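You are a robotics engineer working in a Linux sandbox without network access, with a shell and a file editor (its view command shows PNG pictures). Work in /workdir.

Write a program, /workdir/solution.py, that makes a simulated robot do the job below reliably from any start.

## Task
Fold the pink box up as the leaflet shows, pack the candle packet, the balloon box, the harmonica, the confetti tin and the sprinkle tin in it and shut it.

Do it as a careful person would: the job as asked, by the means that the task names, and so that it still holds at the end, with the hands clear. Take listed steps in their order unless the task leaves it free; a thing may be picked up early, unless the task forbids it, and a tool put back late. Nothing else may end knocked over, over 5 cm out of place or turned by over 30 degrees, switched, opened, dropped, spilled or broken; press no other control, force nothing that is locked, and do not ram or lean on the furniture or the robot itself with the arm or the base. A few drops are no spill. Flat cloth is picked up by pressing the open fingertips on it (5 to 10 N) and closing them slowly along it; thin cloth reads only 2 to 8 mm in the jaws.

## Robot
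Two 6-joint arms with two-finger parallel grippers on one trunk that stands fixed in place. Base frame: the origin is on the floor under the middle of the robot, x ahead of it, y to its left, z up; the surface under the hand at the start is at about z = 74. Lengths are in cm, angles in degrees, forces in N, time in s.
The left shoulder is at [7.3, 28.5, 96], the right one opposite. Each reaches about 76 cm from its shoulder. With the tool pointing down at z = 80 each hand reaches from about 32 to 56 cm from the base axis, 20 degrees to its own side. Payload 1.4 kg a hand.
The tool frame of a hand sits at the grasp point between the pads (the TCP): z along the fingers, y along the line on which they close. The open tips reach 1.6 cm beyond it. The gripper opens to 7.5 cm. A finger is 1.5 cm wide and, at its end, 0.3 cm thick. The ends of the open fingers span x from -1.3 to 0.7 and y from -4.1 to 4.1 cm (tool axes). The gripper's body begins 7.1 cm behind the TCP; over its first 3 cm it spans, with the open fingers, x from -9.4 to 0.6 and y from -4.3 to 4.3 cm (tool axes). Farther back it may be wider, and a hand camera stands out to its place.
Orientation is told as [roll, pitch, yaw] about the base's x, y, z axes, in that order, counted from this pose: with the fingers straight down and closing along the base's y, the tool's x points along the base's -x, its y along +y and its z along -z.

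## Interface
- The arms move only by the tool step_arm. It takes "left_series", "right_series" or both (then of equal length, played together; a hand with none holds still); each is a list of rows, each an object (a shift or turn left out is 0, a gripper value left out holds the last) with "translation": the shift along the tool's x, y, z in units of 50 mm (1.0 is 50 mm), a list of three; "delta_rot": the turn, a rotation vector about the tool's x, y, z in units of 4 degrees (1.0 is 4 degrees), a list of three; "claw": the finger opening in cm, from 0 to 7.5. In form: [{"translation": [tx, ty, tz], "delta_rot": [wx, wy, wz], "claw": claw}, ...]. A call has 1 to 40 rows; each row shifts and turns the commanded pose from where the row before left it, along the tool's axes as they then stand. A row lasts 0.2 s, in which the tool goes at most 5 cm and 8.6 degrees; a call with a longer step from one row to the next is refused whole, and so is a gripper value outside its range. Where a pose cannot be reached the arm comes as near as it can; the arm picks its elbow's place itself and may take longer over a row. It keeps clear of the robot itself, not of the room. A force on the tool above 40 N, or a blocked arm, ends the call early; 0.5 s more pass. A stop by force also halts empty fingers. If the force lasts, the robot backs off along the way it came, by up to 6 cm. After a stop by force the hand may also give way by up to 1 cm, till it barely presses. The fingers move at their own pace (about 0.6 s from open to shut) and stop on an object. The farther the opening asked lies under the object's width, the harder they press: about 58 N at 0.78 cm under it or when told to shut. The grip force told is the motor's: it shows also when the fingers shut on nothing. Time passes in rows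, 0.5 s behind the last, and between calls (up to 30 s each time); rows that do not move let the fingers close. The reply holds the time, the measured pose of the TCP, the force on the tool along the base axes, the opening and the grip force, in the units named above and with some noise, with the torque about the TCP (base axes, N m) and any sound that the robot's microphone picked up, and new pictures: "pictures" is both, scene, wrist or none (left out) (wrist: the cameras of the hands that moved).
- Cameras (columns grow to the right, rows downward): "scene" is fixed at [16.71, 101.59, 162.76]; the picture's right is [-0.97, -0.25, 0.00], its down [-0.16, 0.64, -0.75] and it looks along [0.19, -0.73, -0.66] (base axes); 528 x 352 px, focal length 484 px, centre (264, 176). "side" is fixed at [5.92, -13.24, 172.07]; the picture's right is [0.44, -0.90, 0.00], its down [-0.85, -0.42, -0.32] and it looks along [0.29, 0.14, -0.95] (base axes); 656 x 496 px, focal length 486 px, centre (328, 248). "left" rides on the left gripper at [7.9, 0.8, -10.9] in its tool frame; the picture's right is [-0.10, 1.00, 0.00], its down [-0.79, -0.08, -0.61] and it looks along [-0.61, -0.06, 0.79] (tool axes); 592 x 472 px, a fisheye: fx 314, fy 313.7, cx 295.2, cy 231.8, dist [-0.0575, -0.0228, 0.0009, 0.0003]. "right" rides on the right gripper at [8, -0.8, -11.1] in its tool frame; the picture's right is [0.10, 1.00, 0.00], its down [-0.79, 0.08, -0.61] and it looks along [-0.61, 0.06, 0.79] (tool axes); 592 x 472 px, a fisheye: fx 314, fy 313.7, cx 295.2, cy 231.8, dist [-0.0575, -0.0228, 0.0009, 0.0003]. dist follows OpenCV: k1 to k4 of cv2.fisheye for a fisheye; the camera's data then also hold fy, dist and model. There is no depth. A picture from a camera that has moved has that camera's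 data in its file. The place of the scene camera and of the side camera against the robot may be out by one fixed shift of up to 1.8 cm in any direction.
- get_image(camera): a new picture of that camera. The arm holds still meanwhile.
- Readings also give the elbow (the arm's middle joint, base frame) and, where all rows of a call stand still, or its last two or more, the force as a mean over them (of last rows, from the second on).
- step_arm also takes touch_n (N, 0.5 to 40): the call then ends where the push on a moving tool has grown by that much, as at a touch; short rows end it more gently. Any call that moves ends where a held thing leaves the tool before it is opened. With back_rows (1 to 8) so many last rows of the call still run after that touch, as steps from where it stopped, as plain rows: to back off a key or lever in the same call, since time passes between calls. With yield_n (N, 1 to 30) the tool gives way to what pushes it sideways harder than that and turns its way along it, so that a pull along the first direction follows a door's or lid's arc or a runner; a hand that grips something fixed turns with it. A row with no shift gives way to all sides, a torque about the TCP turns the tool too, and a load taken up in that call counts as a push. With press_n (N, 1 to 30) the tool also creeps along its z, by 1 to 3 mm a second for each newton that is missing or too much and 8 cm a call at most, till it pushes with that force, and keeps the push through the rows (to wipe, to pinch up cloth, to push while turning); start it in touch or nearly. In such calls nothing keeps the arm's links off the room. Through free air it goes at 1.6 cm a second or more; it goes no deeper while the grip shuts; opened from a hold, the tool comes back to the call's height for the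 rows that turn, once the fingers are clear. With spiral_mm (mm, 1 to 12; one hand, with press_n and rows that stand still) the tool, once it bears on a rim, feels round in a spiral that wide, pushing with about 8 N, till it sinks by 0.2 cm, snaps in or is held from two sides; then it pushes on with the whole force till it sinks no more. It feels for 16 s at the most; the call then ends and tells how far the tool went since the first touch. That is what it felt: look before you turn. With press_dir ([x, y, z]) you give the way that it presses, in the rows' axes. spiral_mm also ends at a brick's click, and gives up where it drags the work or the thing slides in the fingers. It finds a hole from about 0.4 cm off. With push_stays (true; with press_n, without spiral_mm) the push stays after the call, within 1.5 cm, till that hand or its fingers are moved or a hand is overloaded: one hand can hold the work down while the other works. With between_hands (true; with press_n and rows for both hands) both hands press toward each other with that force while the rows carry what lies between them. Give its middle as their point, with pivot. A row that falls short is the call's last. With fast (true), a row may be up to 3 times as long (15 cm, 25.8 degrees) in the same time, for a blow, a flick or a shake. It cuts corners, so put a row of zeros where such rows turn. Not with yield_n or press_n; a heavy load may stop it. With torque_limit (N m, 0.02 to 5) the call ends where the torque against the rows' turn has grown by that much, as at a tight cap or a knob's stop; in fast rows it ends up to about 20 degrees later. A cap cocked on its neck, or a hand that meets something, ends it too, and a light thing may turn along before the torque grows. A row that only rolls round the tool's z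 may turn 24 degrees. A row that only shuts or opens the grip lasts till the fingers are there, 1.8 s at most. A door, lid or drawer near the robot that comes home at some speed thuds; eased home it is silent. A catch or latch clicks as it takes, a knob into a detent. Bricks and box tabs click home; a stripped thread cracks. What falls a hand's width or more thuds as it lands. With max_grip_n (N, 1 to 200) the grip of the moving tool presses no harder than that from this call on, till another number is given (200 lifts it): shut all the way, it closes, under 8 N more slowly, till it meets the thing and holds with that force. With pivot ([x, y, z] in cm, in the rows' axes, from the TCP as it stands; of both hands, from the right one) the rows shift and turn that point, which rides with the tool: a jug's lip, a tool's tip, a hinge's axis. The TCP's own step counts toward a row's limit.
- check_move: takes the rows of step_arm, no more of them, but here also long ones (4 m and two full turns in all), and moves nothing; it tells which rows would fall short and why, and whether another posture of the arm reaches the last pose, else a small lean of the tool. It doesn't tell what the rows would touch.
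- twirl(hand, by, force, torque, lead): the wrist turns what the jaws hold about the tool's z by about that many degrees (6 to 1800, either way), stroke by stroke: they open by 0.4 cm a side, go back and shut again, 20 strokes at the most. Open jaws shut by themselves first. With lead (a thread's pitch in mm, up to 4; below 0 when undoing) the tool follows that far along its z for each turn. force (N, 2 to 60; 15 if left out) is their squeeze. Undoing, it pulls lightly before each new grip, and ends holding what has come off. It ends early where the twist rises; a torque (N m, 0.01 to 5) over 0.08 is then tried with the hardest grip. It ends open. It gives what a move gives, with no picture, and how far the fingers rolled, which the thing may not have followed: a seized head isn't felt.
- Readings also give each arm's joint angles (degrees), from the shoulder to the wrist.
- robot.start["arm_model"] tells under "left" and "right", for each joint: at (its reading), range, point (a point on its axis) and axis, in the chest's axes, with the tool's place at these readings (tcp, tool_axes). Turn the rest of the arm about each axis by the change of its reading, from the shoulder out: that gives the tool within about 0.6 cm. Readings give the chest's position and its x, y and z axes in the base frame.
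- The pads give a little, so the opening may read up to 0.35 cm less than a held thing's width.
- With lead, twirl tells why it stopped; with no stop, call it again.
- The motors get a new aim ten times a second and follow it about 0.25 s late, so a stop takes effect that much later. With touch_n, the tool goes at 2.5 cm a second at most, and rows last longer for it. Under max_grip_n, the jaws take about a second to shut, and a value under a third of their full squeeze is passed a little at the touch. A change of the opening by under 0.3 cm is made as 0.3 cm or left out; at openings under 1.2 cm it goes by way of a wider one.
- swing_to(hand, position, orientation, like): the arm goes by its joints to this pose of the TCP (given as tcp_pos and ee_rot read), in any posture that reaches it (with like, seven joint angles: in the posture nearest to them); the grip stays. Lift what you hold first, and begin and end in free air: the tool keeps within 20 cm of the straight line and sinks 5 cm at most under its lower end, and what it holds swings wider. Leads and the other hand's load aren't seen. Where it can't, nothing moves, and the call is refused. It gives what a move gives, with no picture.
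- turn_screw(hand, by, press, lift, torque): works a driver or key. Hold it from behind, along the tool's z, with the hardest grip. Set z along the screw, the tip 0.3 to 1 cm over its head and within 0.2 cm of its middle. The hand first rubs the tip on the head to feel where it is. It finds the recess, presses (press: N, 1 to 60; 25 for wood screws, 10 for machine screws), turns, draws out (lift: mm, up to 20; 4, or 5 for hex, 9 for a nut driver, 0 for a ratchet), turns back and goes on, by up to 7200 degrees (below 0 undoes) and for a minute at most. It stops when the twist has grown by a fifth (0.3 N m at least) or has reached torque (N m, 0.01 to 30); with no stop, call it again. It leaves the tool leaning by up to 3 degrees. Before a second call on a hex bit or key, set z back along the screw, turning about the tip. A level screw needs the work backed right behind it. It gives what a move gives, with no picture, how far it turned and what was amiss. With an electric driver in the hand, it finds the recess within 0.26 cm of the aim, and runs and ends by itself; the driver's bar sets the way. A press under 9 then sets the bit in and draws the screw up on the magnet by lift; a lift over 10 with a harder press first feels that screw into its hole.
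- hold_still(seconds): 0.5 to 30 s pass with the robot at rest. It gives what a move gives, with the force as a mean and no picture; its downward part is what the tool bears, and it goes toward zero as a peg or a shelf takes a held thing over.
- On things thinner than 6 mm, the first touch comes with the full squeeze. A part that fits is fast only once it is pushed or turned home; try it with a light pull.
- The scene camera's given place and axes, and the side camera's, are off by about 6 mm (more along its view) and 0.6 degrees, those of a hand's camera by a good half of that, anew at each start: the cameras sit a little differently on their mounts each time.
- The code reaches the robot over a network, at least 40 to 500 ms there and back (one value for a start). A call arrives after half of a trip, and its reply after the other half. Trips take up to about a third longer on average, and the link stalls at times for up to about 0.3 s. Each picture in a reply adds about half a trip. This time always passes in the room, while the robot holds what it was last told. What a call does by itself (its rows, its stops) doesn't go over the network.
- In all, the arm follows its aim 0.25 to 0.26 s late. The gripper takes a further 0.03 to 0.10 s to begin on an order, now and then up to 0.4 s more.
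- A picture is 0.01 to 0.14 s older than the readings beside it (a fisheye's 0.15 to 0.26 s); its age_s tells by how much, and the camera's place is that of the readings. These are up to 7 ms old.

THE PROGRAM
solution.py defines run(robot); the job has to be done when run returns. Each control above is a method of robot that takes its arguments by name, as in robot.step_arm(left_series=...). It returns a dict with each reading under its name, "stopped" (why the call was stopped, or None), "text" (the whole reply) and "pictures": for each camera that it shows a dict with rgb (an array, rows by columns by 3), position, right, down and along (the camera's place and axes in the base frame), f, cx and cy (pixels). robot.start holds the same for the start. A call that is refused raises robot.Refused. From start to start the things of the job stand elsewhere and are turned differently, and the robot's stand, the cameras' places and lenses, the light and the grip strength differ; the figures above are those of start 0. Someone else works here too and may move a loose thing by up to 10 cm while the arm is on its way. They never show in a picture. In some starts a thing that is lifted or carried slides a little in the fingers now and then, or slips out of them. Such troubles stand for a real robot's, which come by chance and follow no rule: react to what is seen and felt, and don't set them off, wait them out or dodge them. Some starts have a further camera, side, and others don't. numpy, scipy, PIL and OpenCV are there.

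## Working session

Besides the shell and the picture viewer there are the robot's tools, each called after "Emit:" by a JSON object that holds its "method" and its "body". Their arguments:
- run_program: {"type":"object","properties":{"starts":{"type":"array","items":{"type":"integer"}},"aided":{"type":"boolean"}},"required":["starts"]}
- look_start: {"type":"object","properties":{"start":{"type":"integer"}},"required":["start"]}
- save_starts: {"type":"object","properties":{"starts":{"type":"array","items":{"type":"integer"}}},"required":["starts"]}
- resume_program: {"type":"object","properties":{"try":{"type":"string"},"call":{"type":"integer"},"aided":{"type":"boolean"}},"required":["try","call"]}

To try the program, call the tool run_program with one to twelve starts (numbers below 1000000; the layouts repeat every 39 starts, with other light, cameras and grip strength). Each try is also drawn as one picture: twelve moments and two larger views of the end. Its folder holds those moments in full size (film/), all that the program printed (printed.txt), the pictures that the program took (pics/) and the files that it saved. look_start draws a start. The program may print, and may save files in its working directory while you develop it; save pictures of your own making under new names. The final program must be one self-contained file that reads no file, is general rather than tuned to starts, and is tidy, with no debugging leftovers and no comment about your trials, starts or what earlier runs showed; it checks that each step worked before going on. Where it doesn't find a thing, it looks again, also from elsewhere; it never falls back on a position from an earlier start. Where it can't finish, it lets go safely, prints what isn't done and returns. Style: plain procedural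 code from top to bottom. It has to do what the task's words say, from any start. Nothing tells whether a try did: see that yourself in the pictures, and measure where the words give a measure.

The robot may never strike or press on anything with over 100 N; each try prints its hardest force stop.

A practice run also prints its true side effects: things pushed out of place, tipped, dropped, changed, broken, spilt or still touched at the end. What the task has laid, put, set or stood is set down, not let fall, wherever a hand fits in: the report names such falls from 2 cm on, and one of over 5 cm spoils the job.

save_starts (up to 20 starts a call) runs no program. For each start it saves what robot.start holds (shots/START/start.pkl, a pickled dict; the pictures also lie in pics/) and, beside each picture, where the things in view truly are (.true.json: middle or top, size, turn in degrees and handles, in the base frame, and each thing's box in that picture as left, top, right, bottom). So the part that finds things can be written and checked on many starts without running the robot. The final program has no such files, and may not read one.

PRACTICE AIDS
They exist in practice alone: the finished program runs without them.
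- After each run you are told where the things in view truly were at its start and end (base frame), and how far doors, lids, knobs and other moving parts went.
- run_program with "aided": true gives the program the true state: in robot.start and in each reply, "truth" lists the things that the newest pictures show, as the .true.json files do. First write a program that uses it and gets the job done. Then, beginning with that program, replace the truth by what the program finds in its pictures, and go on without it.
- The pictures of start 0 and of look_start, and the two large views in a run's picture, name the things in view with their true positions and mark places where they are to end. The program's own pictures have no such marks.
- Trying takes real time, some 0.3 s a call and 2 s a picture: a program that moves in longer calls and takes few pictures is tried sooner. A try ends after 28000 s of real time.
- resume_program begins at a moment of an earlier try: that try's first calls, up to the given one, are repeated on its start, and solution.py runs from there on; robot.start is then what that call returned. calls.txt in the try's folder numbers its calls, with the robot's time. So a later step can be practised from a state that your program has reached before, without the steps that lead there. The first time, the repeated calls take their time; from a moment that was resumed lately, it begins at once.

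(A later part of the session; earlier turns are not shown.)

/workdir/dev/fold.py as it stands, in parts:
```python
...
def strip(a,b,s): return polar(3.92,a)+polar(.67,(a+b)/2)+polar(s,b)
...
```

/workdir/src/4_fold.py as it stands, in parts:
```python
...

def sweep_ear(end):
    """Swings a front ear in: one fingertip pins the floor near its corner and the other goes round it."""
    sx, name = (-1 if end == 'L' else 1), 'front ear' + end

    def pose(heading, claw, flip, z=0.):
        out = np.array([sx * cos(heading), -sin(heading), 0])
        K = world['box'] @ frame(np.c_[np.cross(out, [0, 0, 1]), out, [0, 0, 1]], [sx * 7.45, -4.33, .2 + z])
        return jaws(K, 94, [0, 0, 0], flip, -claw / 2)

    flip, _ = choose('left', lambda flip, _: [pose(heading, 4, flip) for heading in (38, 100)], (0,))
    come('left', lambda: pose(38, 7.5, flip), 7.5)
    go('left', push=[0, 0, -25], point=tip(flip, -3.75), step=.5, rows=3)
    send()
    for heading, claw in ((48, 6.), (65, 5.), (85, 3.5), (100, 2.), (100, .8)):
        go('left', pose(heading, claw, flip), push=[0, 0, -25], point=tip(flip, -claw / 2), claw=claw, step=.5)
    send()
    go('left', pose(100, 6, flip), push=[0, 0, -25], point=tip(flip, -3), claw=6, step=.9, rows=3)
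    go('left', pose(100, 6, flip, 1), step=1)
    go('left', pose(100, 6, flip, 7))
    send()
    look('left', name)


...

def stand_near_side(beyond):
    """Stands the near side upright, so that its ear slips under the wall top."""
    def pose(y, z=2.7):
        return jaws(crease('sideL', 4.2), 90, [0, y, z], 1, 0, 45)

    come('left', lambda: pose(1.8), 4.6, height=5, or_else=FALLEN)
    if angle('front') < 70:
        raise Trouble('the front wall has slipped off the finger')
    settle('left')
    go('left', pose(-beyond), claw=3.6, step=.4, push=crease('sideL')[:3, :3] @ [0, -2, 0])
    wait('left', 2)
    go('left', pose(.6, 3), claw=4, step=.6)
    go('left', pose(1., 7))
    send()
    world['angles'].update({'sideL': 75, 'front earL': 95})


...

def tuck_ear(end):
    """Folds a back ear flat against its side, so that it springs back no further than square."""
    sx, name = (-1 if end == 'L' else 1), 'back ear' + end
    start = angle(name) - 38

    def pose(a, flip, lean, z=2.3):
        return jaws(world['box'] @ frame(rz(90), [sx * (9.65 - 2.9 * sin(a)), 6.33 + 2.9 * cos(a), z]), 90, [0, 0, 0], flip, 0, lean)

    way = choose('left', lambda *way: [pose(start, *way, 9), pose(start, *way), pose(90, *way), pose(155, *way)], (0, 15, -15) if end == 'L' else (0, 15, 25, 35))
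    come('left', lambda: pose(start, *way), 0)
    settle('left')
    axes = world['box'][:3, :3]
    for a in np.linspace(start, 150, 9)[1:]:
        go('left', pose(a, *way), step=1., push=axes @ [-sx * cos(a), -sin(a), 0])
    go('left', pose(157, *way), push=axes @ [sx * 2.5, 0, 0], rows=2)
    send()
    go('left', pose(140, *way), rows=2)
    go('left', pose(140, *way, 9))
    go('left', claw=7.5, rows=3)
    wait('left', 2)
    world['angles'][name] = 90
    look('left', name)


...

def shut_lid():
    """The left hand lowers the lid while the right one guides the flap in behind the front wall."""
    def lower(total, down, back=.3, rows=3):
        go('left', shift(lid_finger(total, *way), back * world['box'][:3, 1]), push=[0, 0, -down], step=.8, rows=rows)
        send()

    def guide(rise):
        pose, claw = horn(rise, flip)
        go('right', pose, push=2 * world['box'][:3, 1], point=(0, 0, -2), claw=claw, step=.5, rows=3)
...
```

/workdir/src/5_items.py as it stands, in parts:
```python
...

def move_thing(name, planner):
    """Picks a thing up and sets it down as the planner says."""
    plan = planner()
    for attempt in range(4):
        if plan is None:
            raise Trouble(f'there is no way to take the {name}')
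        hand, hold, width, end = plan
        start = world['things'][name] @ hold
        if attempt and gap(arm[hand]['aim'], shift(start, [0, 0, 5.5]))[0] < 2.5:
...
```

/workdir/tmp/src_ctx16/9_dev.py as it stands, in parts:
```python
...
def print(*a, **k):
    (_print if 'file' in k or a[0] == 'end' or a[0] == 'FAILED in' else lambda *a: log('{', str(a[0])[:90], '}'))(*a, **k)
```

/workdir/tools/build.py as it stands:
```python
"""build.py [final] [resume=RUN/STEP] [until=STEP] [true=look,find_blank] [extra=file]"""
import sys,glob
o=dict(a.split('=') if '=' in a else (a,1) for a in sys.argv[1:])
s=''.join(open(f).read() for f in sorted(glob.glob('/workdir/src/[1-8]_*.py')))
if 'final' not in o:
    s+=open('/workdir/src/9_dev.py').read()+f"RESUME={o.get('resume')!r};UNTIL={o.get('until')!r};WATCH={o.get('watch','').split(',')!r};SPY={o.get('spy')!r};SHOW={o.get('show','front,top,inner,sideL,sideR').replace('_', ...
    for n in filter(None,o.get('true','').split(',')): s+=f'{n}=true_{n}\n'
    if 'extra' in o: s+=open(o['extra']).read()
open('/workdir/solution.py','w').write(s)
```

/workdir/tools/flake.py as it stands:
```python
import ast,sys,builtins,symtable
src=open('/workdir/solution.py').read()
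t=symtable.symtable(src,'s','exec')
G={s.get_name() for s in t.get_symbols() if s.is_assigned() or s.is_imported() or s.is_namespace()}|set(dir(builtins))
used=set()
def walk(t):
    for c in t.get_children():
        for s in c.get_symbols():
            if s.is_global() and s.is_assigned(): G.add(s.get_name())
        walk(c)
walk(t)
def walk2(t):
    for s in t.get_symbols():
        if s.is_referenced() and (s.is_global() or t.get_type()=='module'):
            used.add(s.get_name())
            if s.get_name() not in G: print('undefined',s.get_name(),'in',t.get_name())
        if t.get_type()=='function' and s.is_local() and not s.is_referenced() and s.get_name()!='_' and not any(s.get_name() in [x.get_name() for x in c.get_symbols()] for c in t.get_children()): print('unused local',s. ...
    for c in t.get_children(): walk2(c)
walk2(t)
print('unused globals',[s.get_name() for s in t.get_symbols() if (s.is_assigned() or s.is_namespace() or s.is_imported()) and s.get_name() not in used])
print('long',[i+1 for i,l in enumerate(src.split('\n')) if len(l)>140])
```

```bash
cd /workdir; cat > tools/an.py <<'E'
"""an.py RUN: anomalies of each trace, with the step and function they came in"""
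import sys,glob,re
for f in sorted(glob.glob(f'/workdir/runs/{sys.argv[1]}_start*/trace.txt'),key=lambda f:int(f.split('start')[1].split('/')[0])):
    o=[];cnt=[]
    for line in open(f):
        if not line.strip(): continue
        step=line.split()[0];fn=''
        n={k:len(re.findall(k+r'[ (]',line)) for k in('prise','stroke','carry','move_thing','tuck_ear','sweep_ear','stand_near_side','shut_lid')}
        usual={'RAISE_SIDES':{'prise':2,'stroke':8,'carry':3},'FOLD_FRONT_EARS':{'sweep_ear':2,'carry':1},'CREASE_HOOD':{'prise':1,'stroke':4,'carry':1},'CLOSE_FRONT':{'carry':1,'stand_near_side':1},
               'CREASE_LID':{'prise':3,'stroke':14,'carry':3},'RAISE_BACK':{'tuck_ear':2,'carry':1},'PLACE_BOX':{'carry':1},'PACK_ALL':{'move_thing':6},'SHUT':{'shut_lid':1},'CLEAR_WAY':{'move_thing':5}}.get(step,{})
        o+=[f'{step[:9].lower()}:{k}x{v}' for k,v in n.items() if v>usual.get(k,0)]
        for m in re.finditer(r'\{[^}]*\}|<STOP[^>]*>|\[[^\]]*\]|\([^)]*\)|[a-z_]+(\([^)]*\))?',line):
            t=m.group(0)
            if t[0]=='{': o.append(fn+':'+t.split(':',1)[1][:48].strip(' }'))
            elif t[0]=='<':
                if 'held thing' not in t or 'squeeze' not in fn: o.append(fn+':'+re.sub(r'stopped in row \d+ ','',t[6:62]))
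            elif t[0]=='[':
                big=[x for x in re.findall(r'\w+=(-?\d+)\((-?\d+)\)',t) if abs(int(x[0])-int(x[1]))>14];e=re.search(r' e(\d\.\d)',t)
                if 'LOST' in t or 'again' in t or big or (e and float(e.group(1))>.9): o.append(fn+t)
            elif t[0]!='(' and t!='c': fn=t
        if 'FAILED' in line: o.append(line.strip()[:60])
    print(f.split('start')[1].split('/')[0]+':',' | '.join(o))
E
python tools/an.py 129 | cut -c1-1500 | grep -v '^4[48]\|^105\|^50'
```

```text
42: catch_tabs[292 again] | push_lid[513 lid=-3(6) @41,3/13 e1.4 q158/83] | hook_front:526 (right hand): the held thing left t
43: sweep_ear(R):157 (left hand): the held thing left t | catch_tabs[275 @41,14/1 again] | hook_front:525 (right hand): the held thing left t
45: raise_sid:strokex10 | stroke(sideR):121 (left hand): the force on the tool | stroke(sideR):stopped in row 13 (left hand): the force on the | sweep_ear(R):148 (left hand): the held thing left t | hook_front:513 (right hand): the held thing left t
46: raise_sid:strokex10 | stroke(sideR):112 (left hand): the force on the tool | stroke(sideR):stopped in row 14 (left hand): the force on the | sweep_ear(R):143 (left hand): the held thing left t | crease_ho:strokex5 | close_fro:stand_near_sidex2 | catch_tabs[LOST 30 24 ] | catch_tabs:the box does not look as it should | catch_tabs[336 again] | push_lid[564 @40,3/10 again]
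51: sweep_ear(L):144 (left hand): the held thing left t | catch_tabs[269 @42,14/2 e0.6 again] | hook_front:516 (right hand): the held thing left t
53: sweep_ear(L):120 (left hand): the held thing left t | crease_ho:strokex5 | catch_tabs[245 @41,14/3 again] | move_thing(candle packet):the candle packet is not between the fingers | push_lid[486 @41,3/11 again] | hook_front:500 (right hand): the held thing left t
88: raise_sid:strokex10 | crease_ho:strokex5 | catch_tabs[316 @42,14/3 again] | crease_li:prisex7 | tuck_ear(L)[463 @41,13/-0 q160/95 again]
101: raise_sid:strokex9 | stroke(sideL):91 (left hand): the force on the tool p | stroke(sideL):stopped in row 4 (left hand): the force on the | fold_fron:sweep_earx5 | sweep_ear(R):121 (left hand): the force on the tool  | sweep_ear(R):stopped in row 4 (left hand): the force on the | sweep_ear(R):129 (left hand): the force on the tool  | sweep_ear(R):stopped in row 7 (left hand): the force on the | sweep_ear(R):144 (left hand): the held thing left t | crease_ho:strokex5 | close_fro:stand_near_sidex2 | catch_tabs[LOST 32 17 ] | catch_tabs:the box does not look as it should | recover[283 in=20(4) feL=61(79) @40,14/2 e1.3 q277/162] | anchor[285 feL=61(79) @41,15/1] | hold_front[288 feL=62(79)] | raise_bac:tuck_earx4
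```

```bash
cd /workdir; python tools/build.py final; python tools/flake.py | grep -v unused | head; python tools/build.py
```

```text
long [558, 559, 912, 1039, 1169, 1568, 1722, 1897, 1912]
```

Emit:
{"method": "run_program", "body": {"starts": [55,56,57,58,59,60,61,63,83,87,89,144], "aided": true}}

```text
start 55: the program ran to its end; ended at 1429 s after 536 calls; force stops 1, the hardest at 40 N; side effects: none; picture: runs/130_start55/film.png
truly, at the start (base frame, cm): pink box middle [39.3, 19.4, 74.1], turned 14.0 degrees; candle packet middle [41.2, -23.6, 74.8], turned -57.0 degrees; pink box inside top [39.3, 19.5, 74.3], turned 14.0 degrees; balloon box middle [58.6, -3.9, 74.9], turned -57.0 degrees; harmonica middle [46.4, -6.7, 74.8], turned -17.0 degrees; confetti tin middle [30.2, -10.0, 74.8], turned 140.0 degrees; sprinkle tin middle [50.0, -21.7, 74.9], turned 175.0 degrees; pink box left side middle [28.1, 16.5, 74.1], turned to 0.0 degrees (shut 90.0, open 0.0); pink box left front ear middle [30.2, 8.0, 74.1], turned to 0.0 degrees (shut 90.0, open 0.0); pink box left back ear middle [26.0, 24.8, 74.1], turned to 0.0 degrees (shut 90.0, open 0.0); pink box front wall middle [41.5, 11.0, 74.1], turned to -0.0 degrees (shut 90.0, open 0.0); pink box wall top middle [42.0, 8.8, 74.1], turned to -0.0 degrees (shut 90.0, open 0.0); pink box back wall middle [37.2, 27.7, 74.1], turned to -0.0 degrees (shut 90.0, open 0.0); pink box inner wall middle [42.6, 6.6, 74.1], turned to 0.0 degrees (shut 90.0, open 0.0); pink box left lid wing middle [24.9, 33.2, 74.1], turned to 0.0 degrees (shut 90.0, open 0.0); pink box lid middle [35.3, 35.6, 74.1], turned to -0.0 degrees (shut 90.0, open 0.0)
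truly, at the end (base frame, cm): pink box middle [40.4, 2.5, 74.1], turned 11.0 degrees; candle packet middle [44.7, 1.4, 75.1], turned -78.0 degrees; pink box inside top [40.4, 2.7, 74.3], turned 11.0 degrees; balloon box middle [35.0, 3.2, 75.2], turned -79.0 degrees; harmonica middle [36.7, -1.0, 75.1], turned 11.0 degrees; confetti tin middle [44.5, 6.3, 75.1], turned 166.0 degrees; sprinkle tin middle [39.5, 5.8, 75.2], turned -176.0 degrees; pink box back wall middle [39.1, 9.2, 76.1], turned to 87.0 degrees (shut 90.0, open 0.0); pink box left back ear middle [31.9, 7.4, 76.1], turned to 89.5 degrees (shut 90.0, open 0.0); pink box left front ear middle [34.4, -5.1, 76.1], turned to 89.5 degrees (shut 90.0, open 0.0); pink box wall top middle [41.6, -3.7, 78.1], turned to 89.7 degrees (shut 90.0, open 0.0); pink box lid middle [40.3, 3.2, 77.7], turned to 96.0 degrees (shut 90.0, open 0.0); pink box front wall middle [41.6, -4.1, 76.1], turned to 89.2 degrees (shut 90.0, open 0.0); pink box inner wall middle [41.5, -3.4, 76.1], turned to 89.2 degrees (shut 90.0, open 0.0); pink box lid flap middle [41.4, -2.9, 75.9], turned to 83.3 degrees (shut 90.0, open 0.0); pink box left lid wing middle [31.2, 1.3, 76.3], turned to 87.2 degrees (shut 90.0, open 0.0)
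truly, parts that move: pink box left side turns from 90 (shut) to 0 (open) degrees: 0 at the start, 0 to 89.7 on the way, 89.7 at the end; pink box left front ear turns from 90 (shut) to 0 (open) degrees: 0 at the start, 0 to 116.7 on the way, 89.5 at the end; pink box left back ear turns from 90 (shut) to 0 (open) degrees: 0 at the start, 0 to 172 on the way, 89.5 at the end; pink box front wall turns from 90 (shut) to 0 (open) degrees: -0 at the start, -0 to 93.2 on the way, 89.2 at the end; pink box wall top turns from 90 (shut) to 0 (open) degrees: -0 at the start, -0 to 89.9 on the way, 89.7 at the end; pink box back wall turns from 90 (shut) to 0 (open) degrees: -0 at the start, -0.1 to 90.7 on the way, 87 at the end; pink box inner wall turns from 90 (shut) to 0 (open) degrees: 0 at the start, -1.9 to 110 on the way, 89.2 at the end; pink box left lid wing turns from 90 (shut) to 0 (open) degrees: 0 at the start, 0 to 90.7 on the way, 87.2 at the end
end 536 {'sL': 91, 'sR': 90, 'feL': 90, 'feR': 90, 'top': 90, 'fr': 88, 'in': 89, 'flap': 84, 'wR': 85, 'wL': 86, 'beR': 96, 'beL': 94, 'back': 86, 'lid': 91}

start 56: the program ran to its end; ended at 1410 s after 590 calls; force stops 2, the hardest at 40 N; side effects: none; picture: runs/130_start56/film.png
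truly, at the start (base frame, cm): pink box middle [45.9, 14.9, 74.1], turned 26.0 degrees; candle packet middle [41.0, -16.5, 74.8], turned -25.0 degrees; pink box inside top [45.9, 15.1, 74.3], turned 26.0 degrees; balloon box middle [45.6, -28.1, 74.9], turned -175.0 degrees; harmonica middle [30.0, -4.2, 74.8], turned -142.0 degrees; confetti tin middle [53.6, -12.1, 74.8], turned -130.0 degrees; sprinkle tin middle [39.4, -8.3, 74.9], turned -105.0 degrees; pink box left side middle [35.5, 9.8, 74.1], turned to 0.0 degrees (shut 90.0, open 0.0); pink box left back ear middle [31.8, 17.5, 74.1], turned to 0.0 degrees (shut 90.0, open 0.0); pink box left front ear middle [39.4, 2.0, 74.1], turned to 0.0 degrees (shut 90.0, open 0.0); pink box left lid wing middle [28.9, 25.5, 74.1], turned to 0.0 degrees (shut 90.0, open 0.0); pink box back wall middle [42.1, 22.7, 74.1], turned to -0.0 degrees (shut 90.0, open 0.0); pink box lid middle [38.5, 29.9, 74.1], turned to -0.0 degrees (shut 90.0, open 0.0); pink box front wall middle [49.8, 7.2, 74.1], turned to -0.0 degrees (shut 90.0, open 0.0); pink box wall top middle [50.8, 5.2, 74.1], turned to -0.0 degrees (shut 90.0, open 0.0); pink box inner wall middle [51.8, 3.1, 74.1], turned to 0.0 degrees (shut 90.0, open 0.0)
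truly, at the end (base frame, cm): pink box middle [39.5, 2.9, 74.1], turned 8.0 degrees; candle packet middle [43.8, 1.4, 75.1], turned -79.0 degrees; pink box inside top [39.5, 3.1, 74.3], turned 8.0 degrees; balloon box middle [33.8, 3.7, 75.2], turned -81.0 degrees; harmonica middle [36.7, -1.0, 75.1], turned -171.0 degrees; confetti tin middle [44.4, 6.4, 75.1], turned -45.0 degrees; sprinkle tin middle [39.8, 5.8, 75.2], turned -92.0 degrees; pink box back wall middle [38.5, 9.6, 76.1], turned to 87.0 degrees (shut 90.0, open 0.0); pink box left back ear middle [31.2, 8.1, 76.1], turned to 89.3 degrees (shut 90.0, open 0.0); pink box left front ear middle [33.3, -4.4, 76.1], turned to 89.5 degrees (shut 90.0, open 0.0); pink box lid middle [39.4, 3.6, 77.7], turned to 96.1 degrees (shut 90.0, open 0.0); pink box wall top middle [40.5, -3.4, 78.1], turned to 89.9 degrees (shut 90.0, open 0.0); pink box front wall middle [40.5, -3.7, 76.1], turned to 89.2 degrees (shut 90.0, open 0.0); pink box left lid wing middle [30.3, 2.1, 76.3], turned to 88.4 degrees (shut 90.0, open 0.0); pink box inner wall middle [40.4, -3.0, 76.1], turned to 89.0 degrees (shut 90.0, open 0.0); pink box left side middle [30.0, 1.5, 76.1], turned to 89.7 degrees (shut 90.0, open 0.0)
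truly, parts that move: pink box left side turns from 90 (shut) to 0 (open) degrees: 0 at the start, 0 to 89.7 on the way, 89.7 at the end; pink box left back ear turns from 90 (shut) to 0 (open) degrees: 0 at the start, 0 to 172 on the way, 89.3 at the end; pink box left front ear turns from 90 (shut) to 0 (open) degrees: 0 at the start, 0 to 105.9 on the way, 89.5 at the end; pink box left lid wing turns from 90 (shut) to 0 (open) degrees: 0 at the start, 0 to 91.3 on the way, 88.4 at the end; pink box back wall turns from 90 (shut) to 0 (open) degrees: -0 at the start, -0.1 to 90.7 on the way, 87 at the end; pink box lid turns from 90 (shut) to 0 (open) degrees: -0 at the start, -1 to 96.1 on the way, 96.1 at the end; pink box front wall turns from 90 (shut) to 0 (open) degrees: -0 at the start, -0 to 90.6 on the way, 89.2 at the end; pink box wall top turns from 90 (shut) to 0 (open) degrees: -0 at the start, -0 to 90.1 on the way, 89.9 at the end
end 590 {'sL': 91, 'sR': 90, 'feL': 90, 'feR': 90, 'top': 90, 'fr': 88, 'in': 89, 'flap': 84, 'wR': 91, 'wL': 86, 'beR': 95, 'beL': 93, 'back': 86, 'lid': 91}

start 57: the program ran to its end; ended at 1476 s after 577 calls; force stops 1, the hardest at 40 N; side effects: none; picture: runs/130_start57/film.png
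truly, at the start (base frame, cm): pink box middle [39.1, 25.1, 74.1], turned 3.0 degrees; candle packet middle [44.3, -13.4, 74.8], turned -176.0 degrees; pink box inside top [39.1, 25.3, 74.3], turned 3.0 degrees; balloon box middle [36.6, -24.7, 74.9], turned 154.0 degrees; harmonica middle [56.9, 13.5, 74.8], turned 54.0 degrees; confetti tin middle [56.2, 2.6, 74.8], turned -156.0 degrees; sprinkle tin middle [42.7, -3.2, 74.9], turned -108.0 degrees; pink box left side middle [27.5, 24.6, 74.1], turned to 0.0 degrees (shut 90.0, open 0.0); pink box inner wall middle [39.7, 12.0, 74.1], turned to 0.0 degrees (shut 90.0, open 0.0); pink box left front ear middle [27.9, 15.9, 74.1], turned to 0.0 degrees (shut 90.0, open 0.0); pink box left back ear middle [27.1, 33.1, 74.1], turned to 0.0 degrees (shut 90.0, open 0.0); pink box front wall middle [39.5, 16.5, 74.1], turned to -0.0 degrees (shut 90.0, open 0.0); pink box back wall middle [38.7, 33.8, 74.1], turned to -0.0 degrees (shut 90.0, open 0.0); pink box wall top middle [39.6, 14.2, 74.1], turned to -0.0 degrees (shut 90.0, open 0.0); pink box left lid wing middle [27.7, 41.6, 74.1], turned to 0.0 degrees (shut 90.0, open 0.0); pink box right side middle [50.7, 25.7, 74.1], turned to 0.0 degrees (shut 90.0, open 0.0)
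truly, at the end (base frame, cm): pink box middle [40.5, 2.7, 74.1], turned 11.0 degrees; candle packet middle [44.3, 1.6, 75.1], turned -79.0 degrees; pink box inside top [40.4, 2.9, 74.3], turned 11.0 degrees; balloon box middle [34.8, 3.4, 75.2], turned 101.0 degrees; harmonica middle [37.0, -0.6, 75.1], turned 11.0 degrees; confetti tin middle [44.4, 6.9, 75.1], turned -91.0 degrees; sprinkle tin middle [39.6, 6.0, 75.2], turned -67.0 degrees; pink box back wall middle [39.2, 9.4, 76.1], turned to 87.0 degrees (shut 90.0, open 0.0); pink box left back ear middle [32.0, 7.6, 76.1], turned to 89.3 degrees (shut 90.0, open 0.0); pink box right back ear middle [46.6, 10.4, 76.1], turned to 89.3 degrees (shut 90.0, open 0.0); pink box left front ear middle [34.6, -4.9, 76.1], turned to 89.5 degrees (shut 90.0, open 0.0); pink box lid middle [40.3, 3.4, 77.7], turned to 96.1 degrees (shut 90.0, open 0.0); pink box wall top middle [41.7, -3.5, 78.1], turned to 90.2 degrees (shut 90.0, open 0.0); pink box front wall middle [41.7, -3.8, 76.1], turned to 89.2 degrees (shut 90.0, open 0.0); pink box left lid wing middle [31.3, 1.5, 76.3], turned to 88.9 degrees (shut 90.0, open 0.0); pink box inner wall middle [41.6, -3.1, 76.1], turned to 88.8 degrees (shut 90.0, open 0.0)
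truly, parts that move: pink box left side turns from 90 (shut) to 0 (open) degrees: 0 at the start, 0 to 89.7 on the way, 89.7 at the end; pink box inner wall turns from 90 (shut) to 0 (open) degrees: 0 at the start, -3.5 to 108.9 on the way, 88.8 at the end; pink box left front ear turns from 90 (shut) to 0 (open) degrees: 0 at the start, 0 to 114.1 on the way, 89.5 at the end; pink box left back ear turns from 90 (shut) to 0 (open) degrees: 0 at the start, 0 to 172 on the way, 89.3 at the end; pink box front wall turns from 90 (shut) to 0 (open) degrees: -0 at the start, -0 to 90.8 on the way, 89.2 at the end; pink box back wall turns from 90 (shut) to 0 (open) degrees: -0 at the start, -0.1 to 90.7 on the way, 87 at the end; pink box wall top turns from 90 (shut) to 0 (open) degrees: -0 at the start, -0 to 94.1 on the way, 90.2 at the end; pink box left lid wing turns from 90 (shut) to 0 (open) degrees: 0 at the start, 0 to 96.8 on the way, 88.9 at the end
end 577 {'sL': 91, 'sR': 90, 'feL': 90, 'feR': 90, 'top': 90, 'fr': 89, 'in': 89, 'flap': 84, 'wR': 91, 'wL': 87, 'beR': 94, 'beL': 93, 'back': 84, 'lid': 93}

start 58: the program ran to its end; ended at 1461 s after 532 calls; force stops 0; side effects: none; picture: runs/130_start58/film.png
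truly, at the start (base frame, cm): pink box middle [49.8, 16.7, 74.1], turned -7.0 degrees; candle packet middle [33.3, -4.0, 74.8], turned 26.0 degrees; pink box inside top [49.9, 16.8, 74.3], turned -7.0 degrees; balloon box middle [29.2, -22.5, 74.9], turned -40.0 degrees; harmonica middle [36.4, -17.1, 74.8], turned -105.0 degrees; confetti tin middle [24.3, -6.7, 74.8], turned 42.0 degrees; sprinkle tin middle [56.4, -15.1, 74.9], turned 100.0 degrees; pink box left front ear middle [37.3, 9.4, 74.1], turned to 0.0 degrees (shut 90.0, open 0.0); pink box left side middle [38.3, 18.1, 74.1], turned to 0.0 degrees (shut 90.0, open 0.0); pink box left back ear middle [39.4, 26.5, 74.1], turned to 0.0 degrees (shut 90.0, open 0.0); pink box front wall middle [48.8, 8.1, 74.1], turned to -0.0 degrees (shut 90.0, open 0.0); pink box wall top middle [48.5, 5.8, 74.1], turned to -0.0 degrees (shut 90.0, open 0.0); pink box inner wall middle [48.3, 3.6, 74.1], turned to 0.0 degrees (shut 90.0, open 0.0); pink box back wall middle [50.9, 25.2, 74.1], turned to -0.0 degrees (shut 90.0, open 0.0); pink box left lid wing middle [41.3, 34.8, 74.1], turned to 0.0 degrees (shut 90.0, open 0.0); pink box lid middle [51.8, 33.3, 74.1], turned to -0.0 degrees (shut 90.0, open 0.0)
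truly, at the end (base frame, cm): pink box middle [40.8, 2.8, 74.1], turned 9.0 degrees; candle packet middle [45.3, 1.4, 75.1], turned -81.0 degrees; pink box inside top [40.8, 2.9, 74.3], turned 9.0 degrees; balloon box middle [35.7, 3.5, 75.2], turned -81.0 degrees; harmonica middle [37.1, -0.8, 75.1], turned -171.0 degrees; confetti tin middle [44.9, 6.9, 75.1], turned 54.0 degrees; sprinkle tin middle [40.4, 6.1, 75.2], turned 111.0 degrees; pink box back wall middle [39.7, 9.4, 76.1], turned to 87.0 degrees (shut 90.0, open 0.0); pink box left back ear middle [32.4, 7.8, 76.1], turned to 89.4 degrees (shut 90.0, open 0.0); pink box right back ear middle [47.1, 10.3, 76.1], turned to 89.3 degrees (shut 90.0, open 0.0); pink box left front ear middle [34.7, -4.7, 76.1], turned to 89.5 degrees (shut 90.0, open 0.0); pink box lid middle [40.7, 3.5, 77.8], turned to 95.7 degrees (shut 90.0, open 0.0); pink box wall top middle [41.9, -3.5, 78.1], turned to 90.6 degrees (shut 90.0, open 0.0); pink box front wall middle [41.9, -3.8, 76.1], turned to 89.2 degrees (shut 90.0, open 0.0); pink box left lid wing middle [31.6, 1.8, 76.3], turned to 87.5 degrees (shut 90.0, open 0.0); pink box inner wall middle [41.8, -3.1, 76.1], turned to 88.3 degrees (shut 90.0, open 0.0)
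truly, parts that move: pink box left front ear turns from 90 (shut) to 0 (open) degrees: 0 at the start, 0 to 117.2 on the way, 89.5 at the end; pink box left side turns from 90 (shut) to 0 (open) degrees: 0 at the start, 0 to 92 on the way, 89.7 at the end; pink box left back ear turns from 90 (shut) to 0 (open) degrees: 0 at the start, 0 to 172 on the way, 89.4 at the end; pink box front wall turns from 90 (shut) to 0 (open) degrees: -0 at the start, -0 to 90.9 on the way, 89.2 at the end; pink box wall top turns from 90 (shut) to 0 (open) degrees: -0 at the start, -0 to 97.3 on the way, 90.6 at the end; pink box inner wall turns from 90 (shut) to 0 (open) degrees: 0 at the start, -4.2 to 109.4 on the way, 88.3 at the end; pink box back wall turns from 90 (shut) to 0 (open) degrees: -0 at the start, -0.1 to 90.7 on the way, 87 at the end; pink box left lid wing turns from 90 (shut) to 0 (open) degrees: 0 at the start, 0 to 96.8 on the way, 87.5 at the end
end 532 {'sL': 90, 'sR': 90, 'feL': 90, 'feR': 90, 'top': 90, 'fr': 89, 'in': 89, 'flap': 84, 'wR': 90, 'wL': 86, 'beR': 95, 'beL': 93, 'back': 85, 'lid': 92}

start 59: the program ran to its end; ended at 1705 s after 619 calls; force stops 1, the hardest at 42 N; side effects: none; picture: runs/130_start59/film.png
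truly, at the start (base frame, cm): pink box middle [37.0, 20.3, 74.1], turned 32.0 degrees; candle packet middle [32.1, -18.1, 74.8], turned -56.0 degrees; pink box inside top [36.9, 20.4, 74.3], turned 32.0 degrees; balloon box middle [25.5, -6.0, 74.9], turned 143.0 degrees; harmonica middle [35.0, -2.4, 74.8], turned -72.0 degrees; confetti tin middle [23.6, 3.2, 74.8], turned -116.0 degrees; sprinkle tin middle [50.3, -3.1, 74.9], turned -93.0 degrees; pink box left side middle [27.1, 14.1, 74.1], turned to 0.0 degrees (shut 90.0, open 0.0); pink box left front ear middle [31.7, 6.7, 74.1], turned to 0.0 degrees (shut 90.0, open 0.0); pink box left back ear middle [22.6, 21.4, 74.1], turned to 0.0 degrees (shut 90.0, open 0.0); pink box front wall middle [41.5, 13.0, 74.1], turned to -0.0 degrees (shut 90.0, open 0.0); pink box back wall middle [32.4, 27.6, 74.1], turned to -0.0 degrees (shut 90.0, open 0.0); pink box wall top middle [42.7, 11.0, 74.1], turned to -0.0 degrees (shut 90.0, open 0.0); pink box inner wall middle [43.9, 9.1, 74.1], turned to 0.0 degrees (shut 90.0, open 0.0); pink box left lid wing middle [18.9, 29.1, 74.1], turned to 0.0 degrees (shut 90.0, open 0.0); pink box lid middle [28.1, 34.5, 74.1], turned to -0.0 degrees (shut 90.0, open 0.0)
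truly, at the end (base frame, cm): pink box middle [40.7, 2.7, 74.1], turned 10.0 degrees; candle packet middle [45.1, 1.4, 75.1], turned -80.0 degrees; pink box inside top [40.6, 2.9, 74.3], turned 10.0 degrees; balloon box middle [34.9, 3.4, 75.2], turned 101.0 degrees; harmonica middle [37.2, -0.7, 75.1], turned -170.0 degrees; confetti tin middle [44.7, 7.0, 75.1], turned 172.0 degrees; sprinkle tin middle [39.2, 5.9, 75.2], turned -43.0 degrees; pink box back wall middle [39.5, 9.3, 76.1], turned to 87.0 degrees (shut 90.0, open 0.0); pink box left back ear middle [32.2, 7.6, 76.1], turned to 89.4 degrees (shut 90.0, open 0.0); pink box left front ear middle [34.7, -4.9, 76.1], turned to 89.5 degrees (shut 90.0, open 0.0); pink box lid middle [40.5, 3.4, 77.7], turned to 96.1 degrees (shut 90.0, open 0.0); pink box wall top middle [41.8, -3.6, 78.1], turned to 90.2 degrees (shut 90.0, open 0.0); pink box front wall middle [41.9, -3.9, 76.1], turned to 89.2 degrees (shut 90.0, open 0.0); pink box inner wall middle [41.7, -3.2, 76.1], turned to 88.8 degrees (shut 90.0, open 0.0); pink box left lid wing middle [31.5, 1.5, 76.3], turned to 88.8 degrees (shut 90.0, open 0.0); pink box lid flap middle [41.7, -2.7, 75.9], turned to 83.3 degrees (shut 90.0, open 0.0)
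truly, parts that move: pink box left side turns from 90 (shut) to 0 (open) degrees: 0 at the start, 0 to 89.7 on the way, 89.7 at the end; pink box left front ear turns from 90 (shut) to 0 (open) degrees: 0 at the start, 0 to 116 on the way, 89.5 at the end; pink box left back ear turns from 90 (shut) to 0 (open) degrees: 0 at the start, 0 to 172 on the way, 89.4 at the end; pink box front wall turns from 90 (shut) to 0 (open) degrees: -0 at the start, -0 to 90.9 on the way, 89.2 at the end; pink box back wall turns from 90 (shut) to 0 (open) degrees: -0 at the start, -0.1 to 90.7 on the way, 87 at the end; pink box wall top turns from 90 (shut) to 0 (open) degrees: -0 at the start, -0 to 90.3 on the way, 90.2 at the end; pink box inner wall turns from 90 (shut) to 0 (open) degrees: 0 at the start, -2.5 to 108.5 on the way, 88.8 at the end; pink box left lid wing turns from 90 (shut) to 0 (open) degrees: 0 at the start, 0 to 96.1 on the way, 88.8 at the end
end 619 {'sL': 91, 'sR': 90, 'feL': 90, 'feR': 90, 'top': 90, 'fr': 89, 'in': 89, 'flap': 84, 'wR': 86, 'wL': 87, 'beR': 95, 'beL': 94, 'back': 84, 'lid': 93}

start 60: the program ran to its end; ended at 1440 s after 560 calls; force stops 1, the hardest at 40 N; side effects: none; picture: runs/130_start60/film.png
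truly, at the start (base frame, cm): pink box middle [50.2, 31.0, 74.1], turned -2.0 degrees; candle packet middle [38.6, -3.7, 74.8], turned -158.0 degrees; pink box inside top [50.2, 31.2, 74.3], turned -2.0 degrees; balloon box middle [42.8, 7.7, 74.9], turned -104.0 degrees; harmonica middle [52.2, -14.3, 74.8], turned 72.0 degrees; confetti tin middle [55.7, -5.3, 74.8], turned -73.0 degrees; sprinkle tin middle [46.7, -3.3, 74.9], turned 56.0 degrees; pink box left front ear middle [38.3, 22.7, 74.1], turned to 0.0 degrees (shut 90.0, open 0.0); pink box left side middle [38.6, 31.4, 74.1], turned to 0.0 degrees (shut 90.0, open 0.0); pink box inner wall middle [49.7, 17.8, 74.1], turned to 0.0 degrees (shut 90.0, open 0.0); pink box wall top middle [49.8, 20.1, 74.1], turned to -0.0 degrees (shut 90.0, open 0.0); pink box front wall middle [49.9, 22.4, 74.1], turned to -0.0 degrees (shut 90.0, open 0.0); pink box left back ear middle [39.0, 40.0, 74.1], turned to 0.0 degrees (shut 90.0, open 0.0); pink box back wall middle [50.5, 39.6, 74.1], turned to -0.0 degrees (shut 90.0, open 0.0); pink box right front ear middle [61.5, 21.8, 74.1], turned to 0.0 degrees (shut 90.0, open 0.0); pink box left lid wing middle [40.2, 48.4, 74.1], turned to 0.0 degrees (shut 90.0, open 0.0)
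truly, at the end (base frame, cm): pink box middle [40.5, 2.7, 74.1], turned 11.0 degrees; candle packet middle [44.6, 1.6, 75.1], turned -79.0 degrees; pink box inside top [40.5, 2.9, 74.3], turned 11.0 degrees; balloon box middle [34.9, 3.5, 75.2], turned -78.0 degrees; harmonica middle [36.7, -0.7, 75.1], turned 11.0 degrees; confetti tin middle [44.6, 6.6, 75.1], turned 32.0 degrees; sprinkle tin middle [39.7, 6.1, 75.2], turned 58.0 degrees; pink box back wall middle [39.3, 9.4, 76.1], turned to 87.0 degrees (shut 90.0, open 0.0); pink box left back ear middle [32.1, 7.6, 76.1], turned to 89.6 degrees (shut 90.0, open 0.0); pink box right back ear middle [46.7, 10.3, 76.1], turned to 89.3 degrees (shut 90.0, open 0.0); pink box left front ear middle [34.6, -4.8, 76.1], turned to 89.5 degrees (shut 90.0, open 0.0); pink box lid middle [40.4, 3.4, 77.8], turned to 95.7 degrees (shut 90.0, open 0.0); pink box wall top middle [41.7, -3.5, 78.1], turned to 90.7 degrees (shut 90.0, open 0.0); pink box front wall middle [41.8, -3.8, 76.1], turned to 89.2 degrees (shut 90.0, open 0.0); pink box left lid wing middle [31.4, 1.5, 76.3], turned to 88.4 degrees (shut 90.0, open 0.0); pink box inner wall middle [41.6, -3.1, 76.1], turned to 88.3 degrees (shut 90.0, open 0.0)
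truly, parts that move: pink box left front ear turns from 90 (shut) to 0 (open) degrees: 0 at the start, 0 to 118.6 on the way, 89.5 at the end; pink box left side turns from 90 (shut) to 0 (open) degrees: 0 at the start, 0 to 90 on the way, 89.6 at the end; pink box inner wall turns from 90 (shut) to 0 (open) degrees: 0 at the start, -3.8 to 109.2 on the way, 88.3 at the end; pink box wall top turns from 90 (shut) to 0 (open) degrees: -0 at the start, -0 to 98.3 on the way, 90.7 at the end; pink box front wall turns from 90 (shut) to 0 (open) degrees: -0 at the start, -0.8 to 90.9 on the way, 89.2 at the end; pink box left back ear turns from 90 (shut) to 0 (open) degrees: 0 at the start, 0 to 172 on the way, 89.6 at the end; pink box back wall turns from 90 (shut) to 0 (open) degrees: -0 at the start, -0.1 to 90.7 on the way, 87 at the end; pink box right front ear turns from 90 (shut) to 0 (open) degrees: 0 at the start, 0 to 113.8 on the way, 89.5 at the end
end 560 {'sL': 90, 'sR': 90, 'feL': 90, 'feR': 90, 'top': 90, 'fr': 89, 'in': 89, 'flap': 84, 'wR': 93, 'wL': 86, 'beR': 95, 'beL': 93, 'back': 84, 'lid': 94}

start 61: the program ran to its end; ended at 1547 s after 540 calls; force stops 0; side effects: none; picture: runs/130_start61/film.png
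truly, at the start (base frame, cm): pink box middle [40.5, 13.4, 74.1], turned 6.0 degrees; candle packet middle [32.6, -18.7, 74.8], turned -65.0 degrees; pink box inside top [40.5, 13.5, 74.3], turned 6.0 degrees; balloon box middle [45.5, -16.2, 74.9], turned -53.0 degrees; harmonica middle [24.9, -2.7, 74.8], turned 66.0 degrees; confetti tin middle [45.6, -6.5, 74.8], turned -63.0 degrees; sprinkle tin middle [36.1, -8.1, 74.9], turned 39.0 degrees; pink box left side middle [29.0, 12.2, 74.1], turned to 0.0 degrees (shut 90.0, open 0.0); pink box left front ear middle [29.9, 3.5, 74.1], turned to 0.0 degrees (shut 90.0, open 0.0); pink box left back ear middle [28.1, 20.7, 74.1], turned to 0.0 degrees (shut 90.0, open 0.0); pink box front wall middle [41.4, 4.8, 74.1], turned to -0.0 degrees (shut 90.0, open 0.0); pink box wall top middle [41.7, 2.5, 74.1], turned to -0.0 degrees (shut 90.0, open 0.0); pink box back wall middle [39.6, 21.9, 74.1], turned to -0.0 degrees (shut 90.0, open 0.0); pink box inner wall middle [41.9, 0.3, 74.1], turned to 0.0 degrees (shut 90.0, open 0.0); pink box left lid wing middle [28.2, 29.2, 74.1], turned to 0.0 degrees (shut 90.0, open 0.0); pink box lid middle [38.8, 30.0, 74.1], turned to -0.0 degrees (shut 90.0, open 0.0)
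truly, at the end (base frame, cm): pink box middle [40.6, 2.7, 74.1], turned 10.0 degrees; candle packet middle [44.7, 1.4, 75.1], turned -80.0 degrees; pink box inside top [40.6, 2.9, 74.3], turned 10.0 degrees; balloon box middle [35.1, 3.3, 75.2], turned -79.0 degrees; harmonica middle [37.2, -0.8, 75.1], turned 11.0 degrees; confetti tin middle [44.5, 6.8, 75.1], turned 29.0 degrees; sprinkle tin middle [40.3, 5.8, 75.2], turned 39.0 degrees; pink box back wall middle [39.4, 9.3, 76.1], turned to 87.1 degrees (shut 90.0, open 0.0); pink box left back ear middle [32.1, 7.6, 76.1], turned to 89.5 degrees (shut 90.0, open 0.0); pink box right back ear middle [46.8, 10.3, 76.1], turned to 89.6 degrees (shut 90.0, open 0.0); pink box left front ear middle [34.6, -4.8, 76.1], turned to 89.5 degrees (shut 90.0, open 0.0); pink box lid middle [40.5, 3.4, 77.7], turned to 95.8 degrees (shut 90.0, open 0.0); pink box wall top middle [41.7, -3.6, 78.1], turned to 90.1 degrees (shut 90.0, open 0.0); pink box front wall middle [41.8, -3.9, 76.1], turned to 89.2 degrees (shut 90.0, open 0.0); pink box left lid wing middle [31.4, 1.5, 76.3], turned to 87.9 degrees (shut 90.0, open 0.0); pink box inner wall middle [41.6, -3.2, 76.1], turned to 88.9 degrees (shut 90.0, open 0.0)
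truly, parts that move: pink box left side turns from 90 (shut) to 0 (open) degrees: 0 at the start, 0 to 89.8 on the way, 89.6 at the end; pink box left front ear turns from 90 (shut) to 0 (open) degrees: 0 at the start, 0 to 115.9 on the way, 89.5 at the end; pink box left back ear turns from 90 (shut) to 0 (open) degrees: 0 at the start, 0 to 172 on the way, 89.5 at the end; pink box front wall turns from 90 (shut) to 0 (open) degrees: -0 at the start, -0.9 to 90.6 on the way, 89.2 at the end; pink box wall top turns from 90 (shut) to 0 (open) degrees: -0 at the start, -0 to 90.3 on the way, 90.1 at the end; pink box back wall turns from 90 (shut) to 0 (open) degrees: -0 at the start, -0.1 to 90.7 on the way, 87.1 at the end; pink box inner wall turns from 90 (shut) to 0 (open) degrees: 0 at the start, -3.7 to 109 on the way, 88.9 at the end; pink box left lid wing turns from 90 (shut) to 0 (open) degrees: 0 at the start, 0 to 91.7 on the way, 87.9 at the end
end 540 {'sL': 90, 'sR': 90, 'feL': 90, 'feR': 90, 'top': 90, 'fr': 89, 'in': 89, 'flap': 84, 'wR': 92, 'wL': 86, 'beR': 96, 'beL': 94, 'back': 85, 'lid': 92}

start 63: the program ran to its end; ended at 1500 s after 550 calls; force stops 1, the hardest at 40 N; side effects: none; picture: runs/130_start63/film.png
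truly, at the start (base frame, cm): pink box middle [43.0, 28.1, 74.1], turned -34.0 degrees; candle packet middle [32.6, -10.5, 74.8], turned 28.0 degrees; pink box inside top [43.1, 28.2, 74.3], turned -34.0 degrees; balloon box middle [54.7, -3.9, 74.9], turned -138.0 degrees; harmonica middle [30.2, 1.8, 74.8], turned 86.0 degrees; confetti tin middle [47.5, 5.3, 74.8], turned 51.0 degrees; sprinkle tin middle [54.5, 4.5, 74.9], turned 76.0 degrees; pink box inner wall middle [35.7, 17.1, 74.1], turned to 0.0 degrees (shut 90.0, open 0.0); pink box wall top middle [37.0, 19.0, 74.1], turned to -0.0 degrees (shut 90.0, open 0.0); pink box front wall middle [38.2, 20.9, 74.1], turned to -0.0 degrees (shut 90.0, open 0.0); pink box left front ear middle [28.5, 27.2, 74.1], turned to 0.0 degrees (shut 90.0, open 0.0); pink box left side middle [33.3, 34.5, 74.1], turned to 0.0 degrees (shut 90.0, open 0.0); pink box right front ear middle [47.8, 14.4, 74.1], turned to 0.0 degrees (shut 90.0, open 0.0); pink box right side middle [52.7, 21.7, 74.1], turned to 0.0 degrees (shut 90.0, open 0.0); pink box left back ear middle [38.1, 41.6, 74.1], turned to 0.0 degrees (shut 90.0, open 0.0); pink box back wall middle [47.8, 35.3, 74.1], turned to -0.0 degrees (shut 90.0, open 0.0)
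truly, at the end (base frame, cm): pink box middle [41.1, 3.0, 74.1], turned 11.0 degrees; candle packet middle [45.1, 1.6, 75.1], turned 101.0 degrees; pink box inside top [41.1, 3.2, 74.3], turned 11.0 degrees; balloon box middle [35.3, 3.6, 75.2], turned -79.0 degrees; harmonica middle [37.8, -0.6, 75.1], turned 10.0 degrees; confetti tin middle [45.2, 7.1, 75.1], turned 157.0 degrees; sprinkle tin middle [40.4, 6.3, 75.2], turned 92.0 degrees; pink box back wall middle [39.9, 9.7, 76.1], turned to 87.0 degrees (shut 90.0, open 0.0); pink box left back ear middle [32.7, 7.9, 76.1], turned to 89.5 degrees (shut 90.0, open 0.0); pink box right back ear middle [47.3, 10.6, 76.1], turned to 89.5 degrees (shut 90.0, open 0.0); pink box left front ear middle [35.2, -4.5, 76.1], turned to 89.5 degrees (shut 90.0, open 0.0); pink box lid middle [41.0, 3.7, 77.7], turned to 95.8 degrees (shut 90.0, open 0.0); pink box wall top middle [42.3, -3.2, 78.1], turned to 90.1 degrees (shut 90.0, open 0.0); pink box front wall middle [42.4, -3.6, 76.1], turned to 89.2 degrees (shut 90.0, open 0.0); pink box left lid wing middle [32.0, 1.8, 76.3], turned to 89.0 degrees (shut 90.0, open 0.0); pink box inner wall middle [42.2, -2.9, 76.1], turned to 88.9 degrees (shut 90.0, open 0.0)
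truly, parts that move: pink box inner wall turns from 90 (shut) to 0 (open) degrees: 0 at the start, -2.3 to 108.5 on the way, 88.9 at the end; pink box wall top turns from 90 (shut) to 0 (open) degrees: -0 at the start, -0 to 96.8 on the way, 90.1 at the end; pink box front wall turns from 90 (shut) to 0 (open) degrees: -0 at the start, -0 to 98.8 on the way, 89.2 at the end; pink box left front ear turns from 90 (shut) to 0 (open) degrees: 0 at the start, 0 to 119.7 on the way, 89.5 at the end; pink box left side turns from 90 (shut) to 0 (open) degrees: 0 at the start, 0 to 90 on the way, 89.6 at the end; pink box right front ear turns from 90 (shut) to 0 (open) degrees: 0 at the start, 0 to 115.8 on the way, 89.5 at the end; pink box right side turns from 90 (shut) to 0 (open) degrees: 0 at the start, 0 to 89.9 on the way, 88.9 at the end; pink box left back ear turns from 90 (shut) to 0 (open) degrees: 0 at the start, 0 to 172 on the way, 89.5 at the end
end 550 {'sL': 91, 'sR': 89, 'feL': 90, 'feR': 90, 'top': 90, 'fr': 89, 'in': 89, 'flap': 84, 'wR': 90, 'wL': 89, 'beR': 96, 'beL': 93, 'back': 85, 'lid': 91}

start 83: the program ran to its end; ended at 1297 s after 530 calls; force stops 2, the hardest at 40 N; side effects: none; picture: runs/130_start83/film.png
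truly, at the start (base frame, cm): pink box middle [33.4, 11.0, 74.1], turned 23.0 degrees; candle packet middle [34.3, -20.2, 74.8], turned -144.0 degrees; pink box inside top [33.3, 11.2, 74.3], turned 23.0 degrees; balloon box middle [52.1, -17.0, 74.9], turned 63.0 degrees; harmonica middle [41.2, -10.5, 74.8], turned 30.0 degrees; confetti tin middle [51.0, -5.2, 74.8], turned -107.0 degrees; sprinkle tin middle [36.8, -30.9, 74.9], turned 34.0 degrees; pink box front wall middle [36.7, 3.1, 74.1], turned to -0.0 degrees (shut 90.0, open 0.0); pink box back wall middle [30.0, 19.0, 74.1], turned to -0.0 degrees (shut 90.0, open 0.0); pink box left side middle [22.7, 6.5, 74.1], turned to 0.0 degrees (shut 90.0, open 0.0); pink box wall top middle [37.6, 1.0, 74.1], turned to -0.0 degrees (shut 90.0, open 0.0); pink box inner wall middle [38.5, -1.1, 74.1], turned to 0.0 degrees (shut 90.0, open 0.0); pink box left front ear middle [26.1, -1.5, 74.1], turned to 0.0 degrees (shut 90.0, open 0.0); pink box left back ear middle [19.4, 14.4, 74.1], turned to 0.0 degrees (shut 90.0, open 0.0); pink box right side middle [44.1, 15.6, 74.1], turned to 0.0 degrees (shut 90.0, open 0.0); pink box right front ear middle [47.5, 7.5, 74.1], turned to 0.0 degrees (shut 90.0, open 0.0)
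truly, at the end (base frame, cm): pink box middle [40.3, 2.5, 74.1], turned 10.0 degrees; candle packet middle [44.1, 1.3, 75.1], turned -79.0 degrees; pink box inside top [40.3, 2.7, 74.3], turned 10.0 degrees; balloon box middle [34.5, 3.2, 75.2], turned 100.0 degrees; harmonica middle [36.5, -1.0, 75.1], turned 10.0 degrees; confetti tin middle [44.1, 6.4, 75.1], turned -10.0 degrees; sprinkle tin middle [39.7, 5.8, 75.2], turned 45.0 degrees; pink box back wall middle [39.1, 9.2, 76.1], turned to 87.0 degrees (shut 90.0, open 0.0); pink box left back ear middle [31.9, 7.4, 76.1], turned to 89.3 degrees (shut 90.0, open 0.0); pink box left front ear middle [34.3, -5.0, 76.1], turned to 89.5 degrees (shut 90.0, open 0.0); pink box wall top middle [41.5, -3.8, 78.1], turned to 89.9 degrees (shut 90.0, open 0.0); pink box lid middle [40.2, 3.2, 77.8], turned to 95.7 degrees (shut 90.0, open 0.0); pink box front wall middle [41.5, -4.1, 76.1], turned to 89.2 degrees (shut 90.0, open 0.0); pink box inner wall middle [41.4, -3.4, 76.1], turned to 89.0 degrees (shut 90.0, open 0.0); pink box left lid wing middle [31.1, 1.4, 76.3], turned to 87.7 degrees (shut 90.0, open 0.0); pink box lid flap middle [41.3, -2.9, 75.9], turned to 83.6 degrees (shut 90.0, open 0.0)
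truly, parts that move: pink box front wall turns from 90 (shut) to 0 (open) degrees: -0 at the start, -0 to 90.9 on the way, 89.2 at the end; pink box back wall turns from 90 (shut) to 0 (open) degrees: -0 at the start, -0.2 to 90.7 on the way, 87 at the end; pink box left side turns from 90 (shut) to 0 (open) degrees: 0 at the start, 0 to 89.7 on the way, 89.7 at the end; pink box wall top turns from 90 (shut) to 0 (open) degrees: -0 at the start, -0 to 90 on the way, 89.9 at the end; pink box inner wall turns from 90 (shut) to 0 (open) degrees: 0 at the start, -4 to 109.8 on the way, 89 at the end; pink box left front ear turns from 90 (shut) to 0 (open) degrees: 0 at the start, 0 to 103.6 on the way, 89.5 at the end; pink box left back ear turns from 90 (shut) to 0 (open) degrees: 0 at the start, 0 to 172 on the way, 89.3 at the end; pink box right side turns from 90 (shut) to 0 (open) degrees: 0 at the start, 0 to 90.8 on the way, 89.9 at the end
end 530 {'sR': 90, 'sL': 91, 'feL': 90, 'feR': 90, 'top': 90, 'fr': 89, 'in': 89, 'flap': 84, 'wR': 91, 'wL': 86, 'beR': 94, 'beL': 91, 'back': 85, 'lid': 92}

start 87: the program ran to its end; ended at 1325 s after 547 calls; force stops 0; side effects: none; picture: runs/130_start87/film.png
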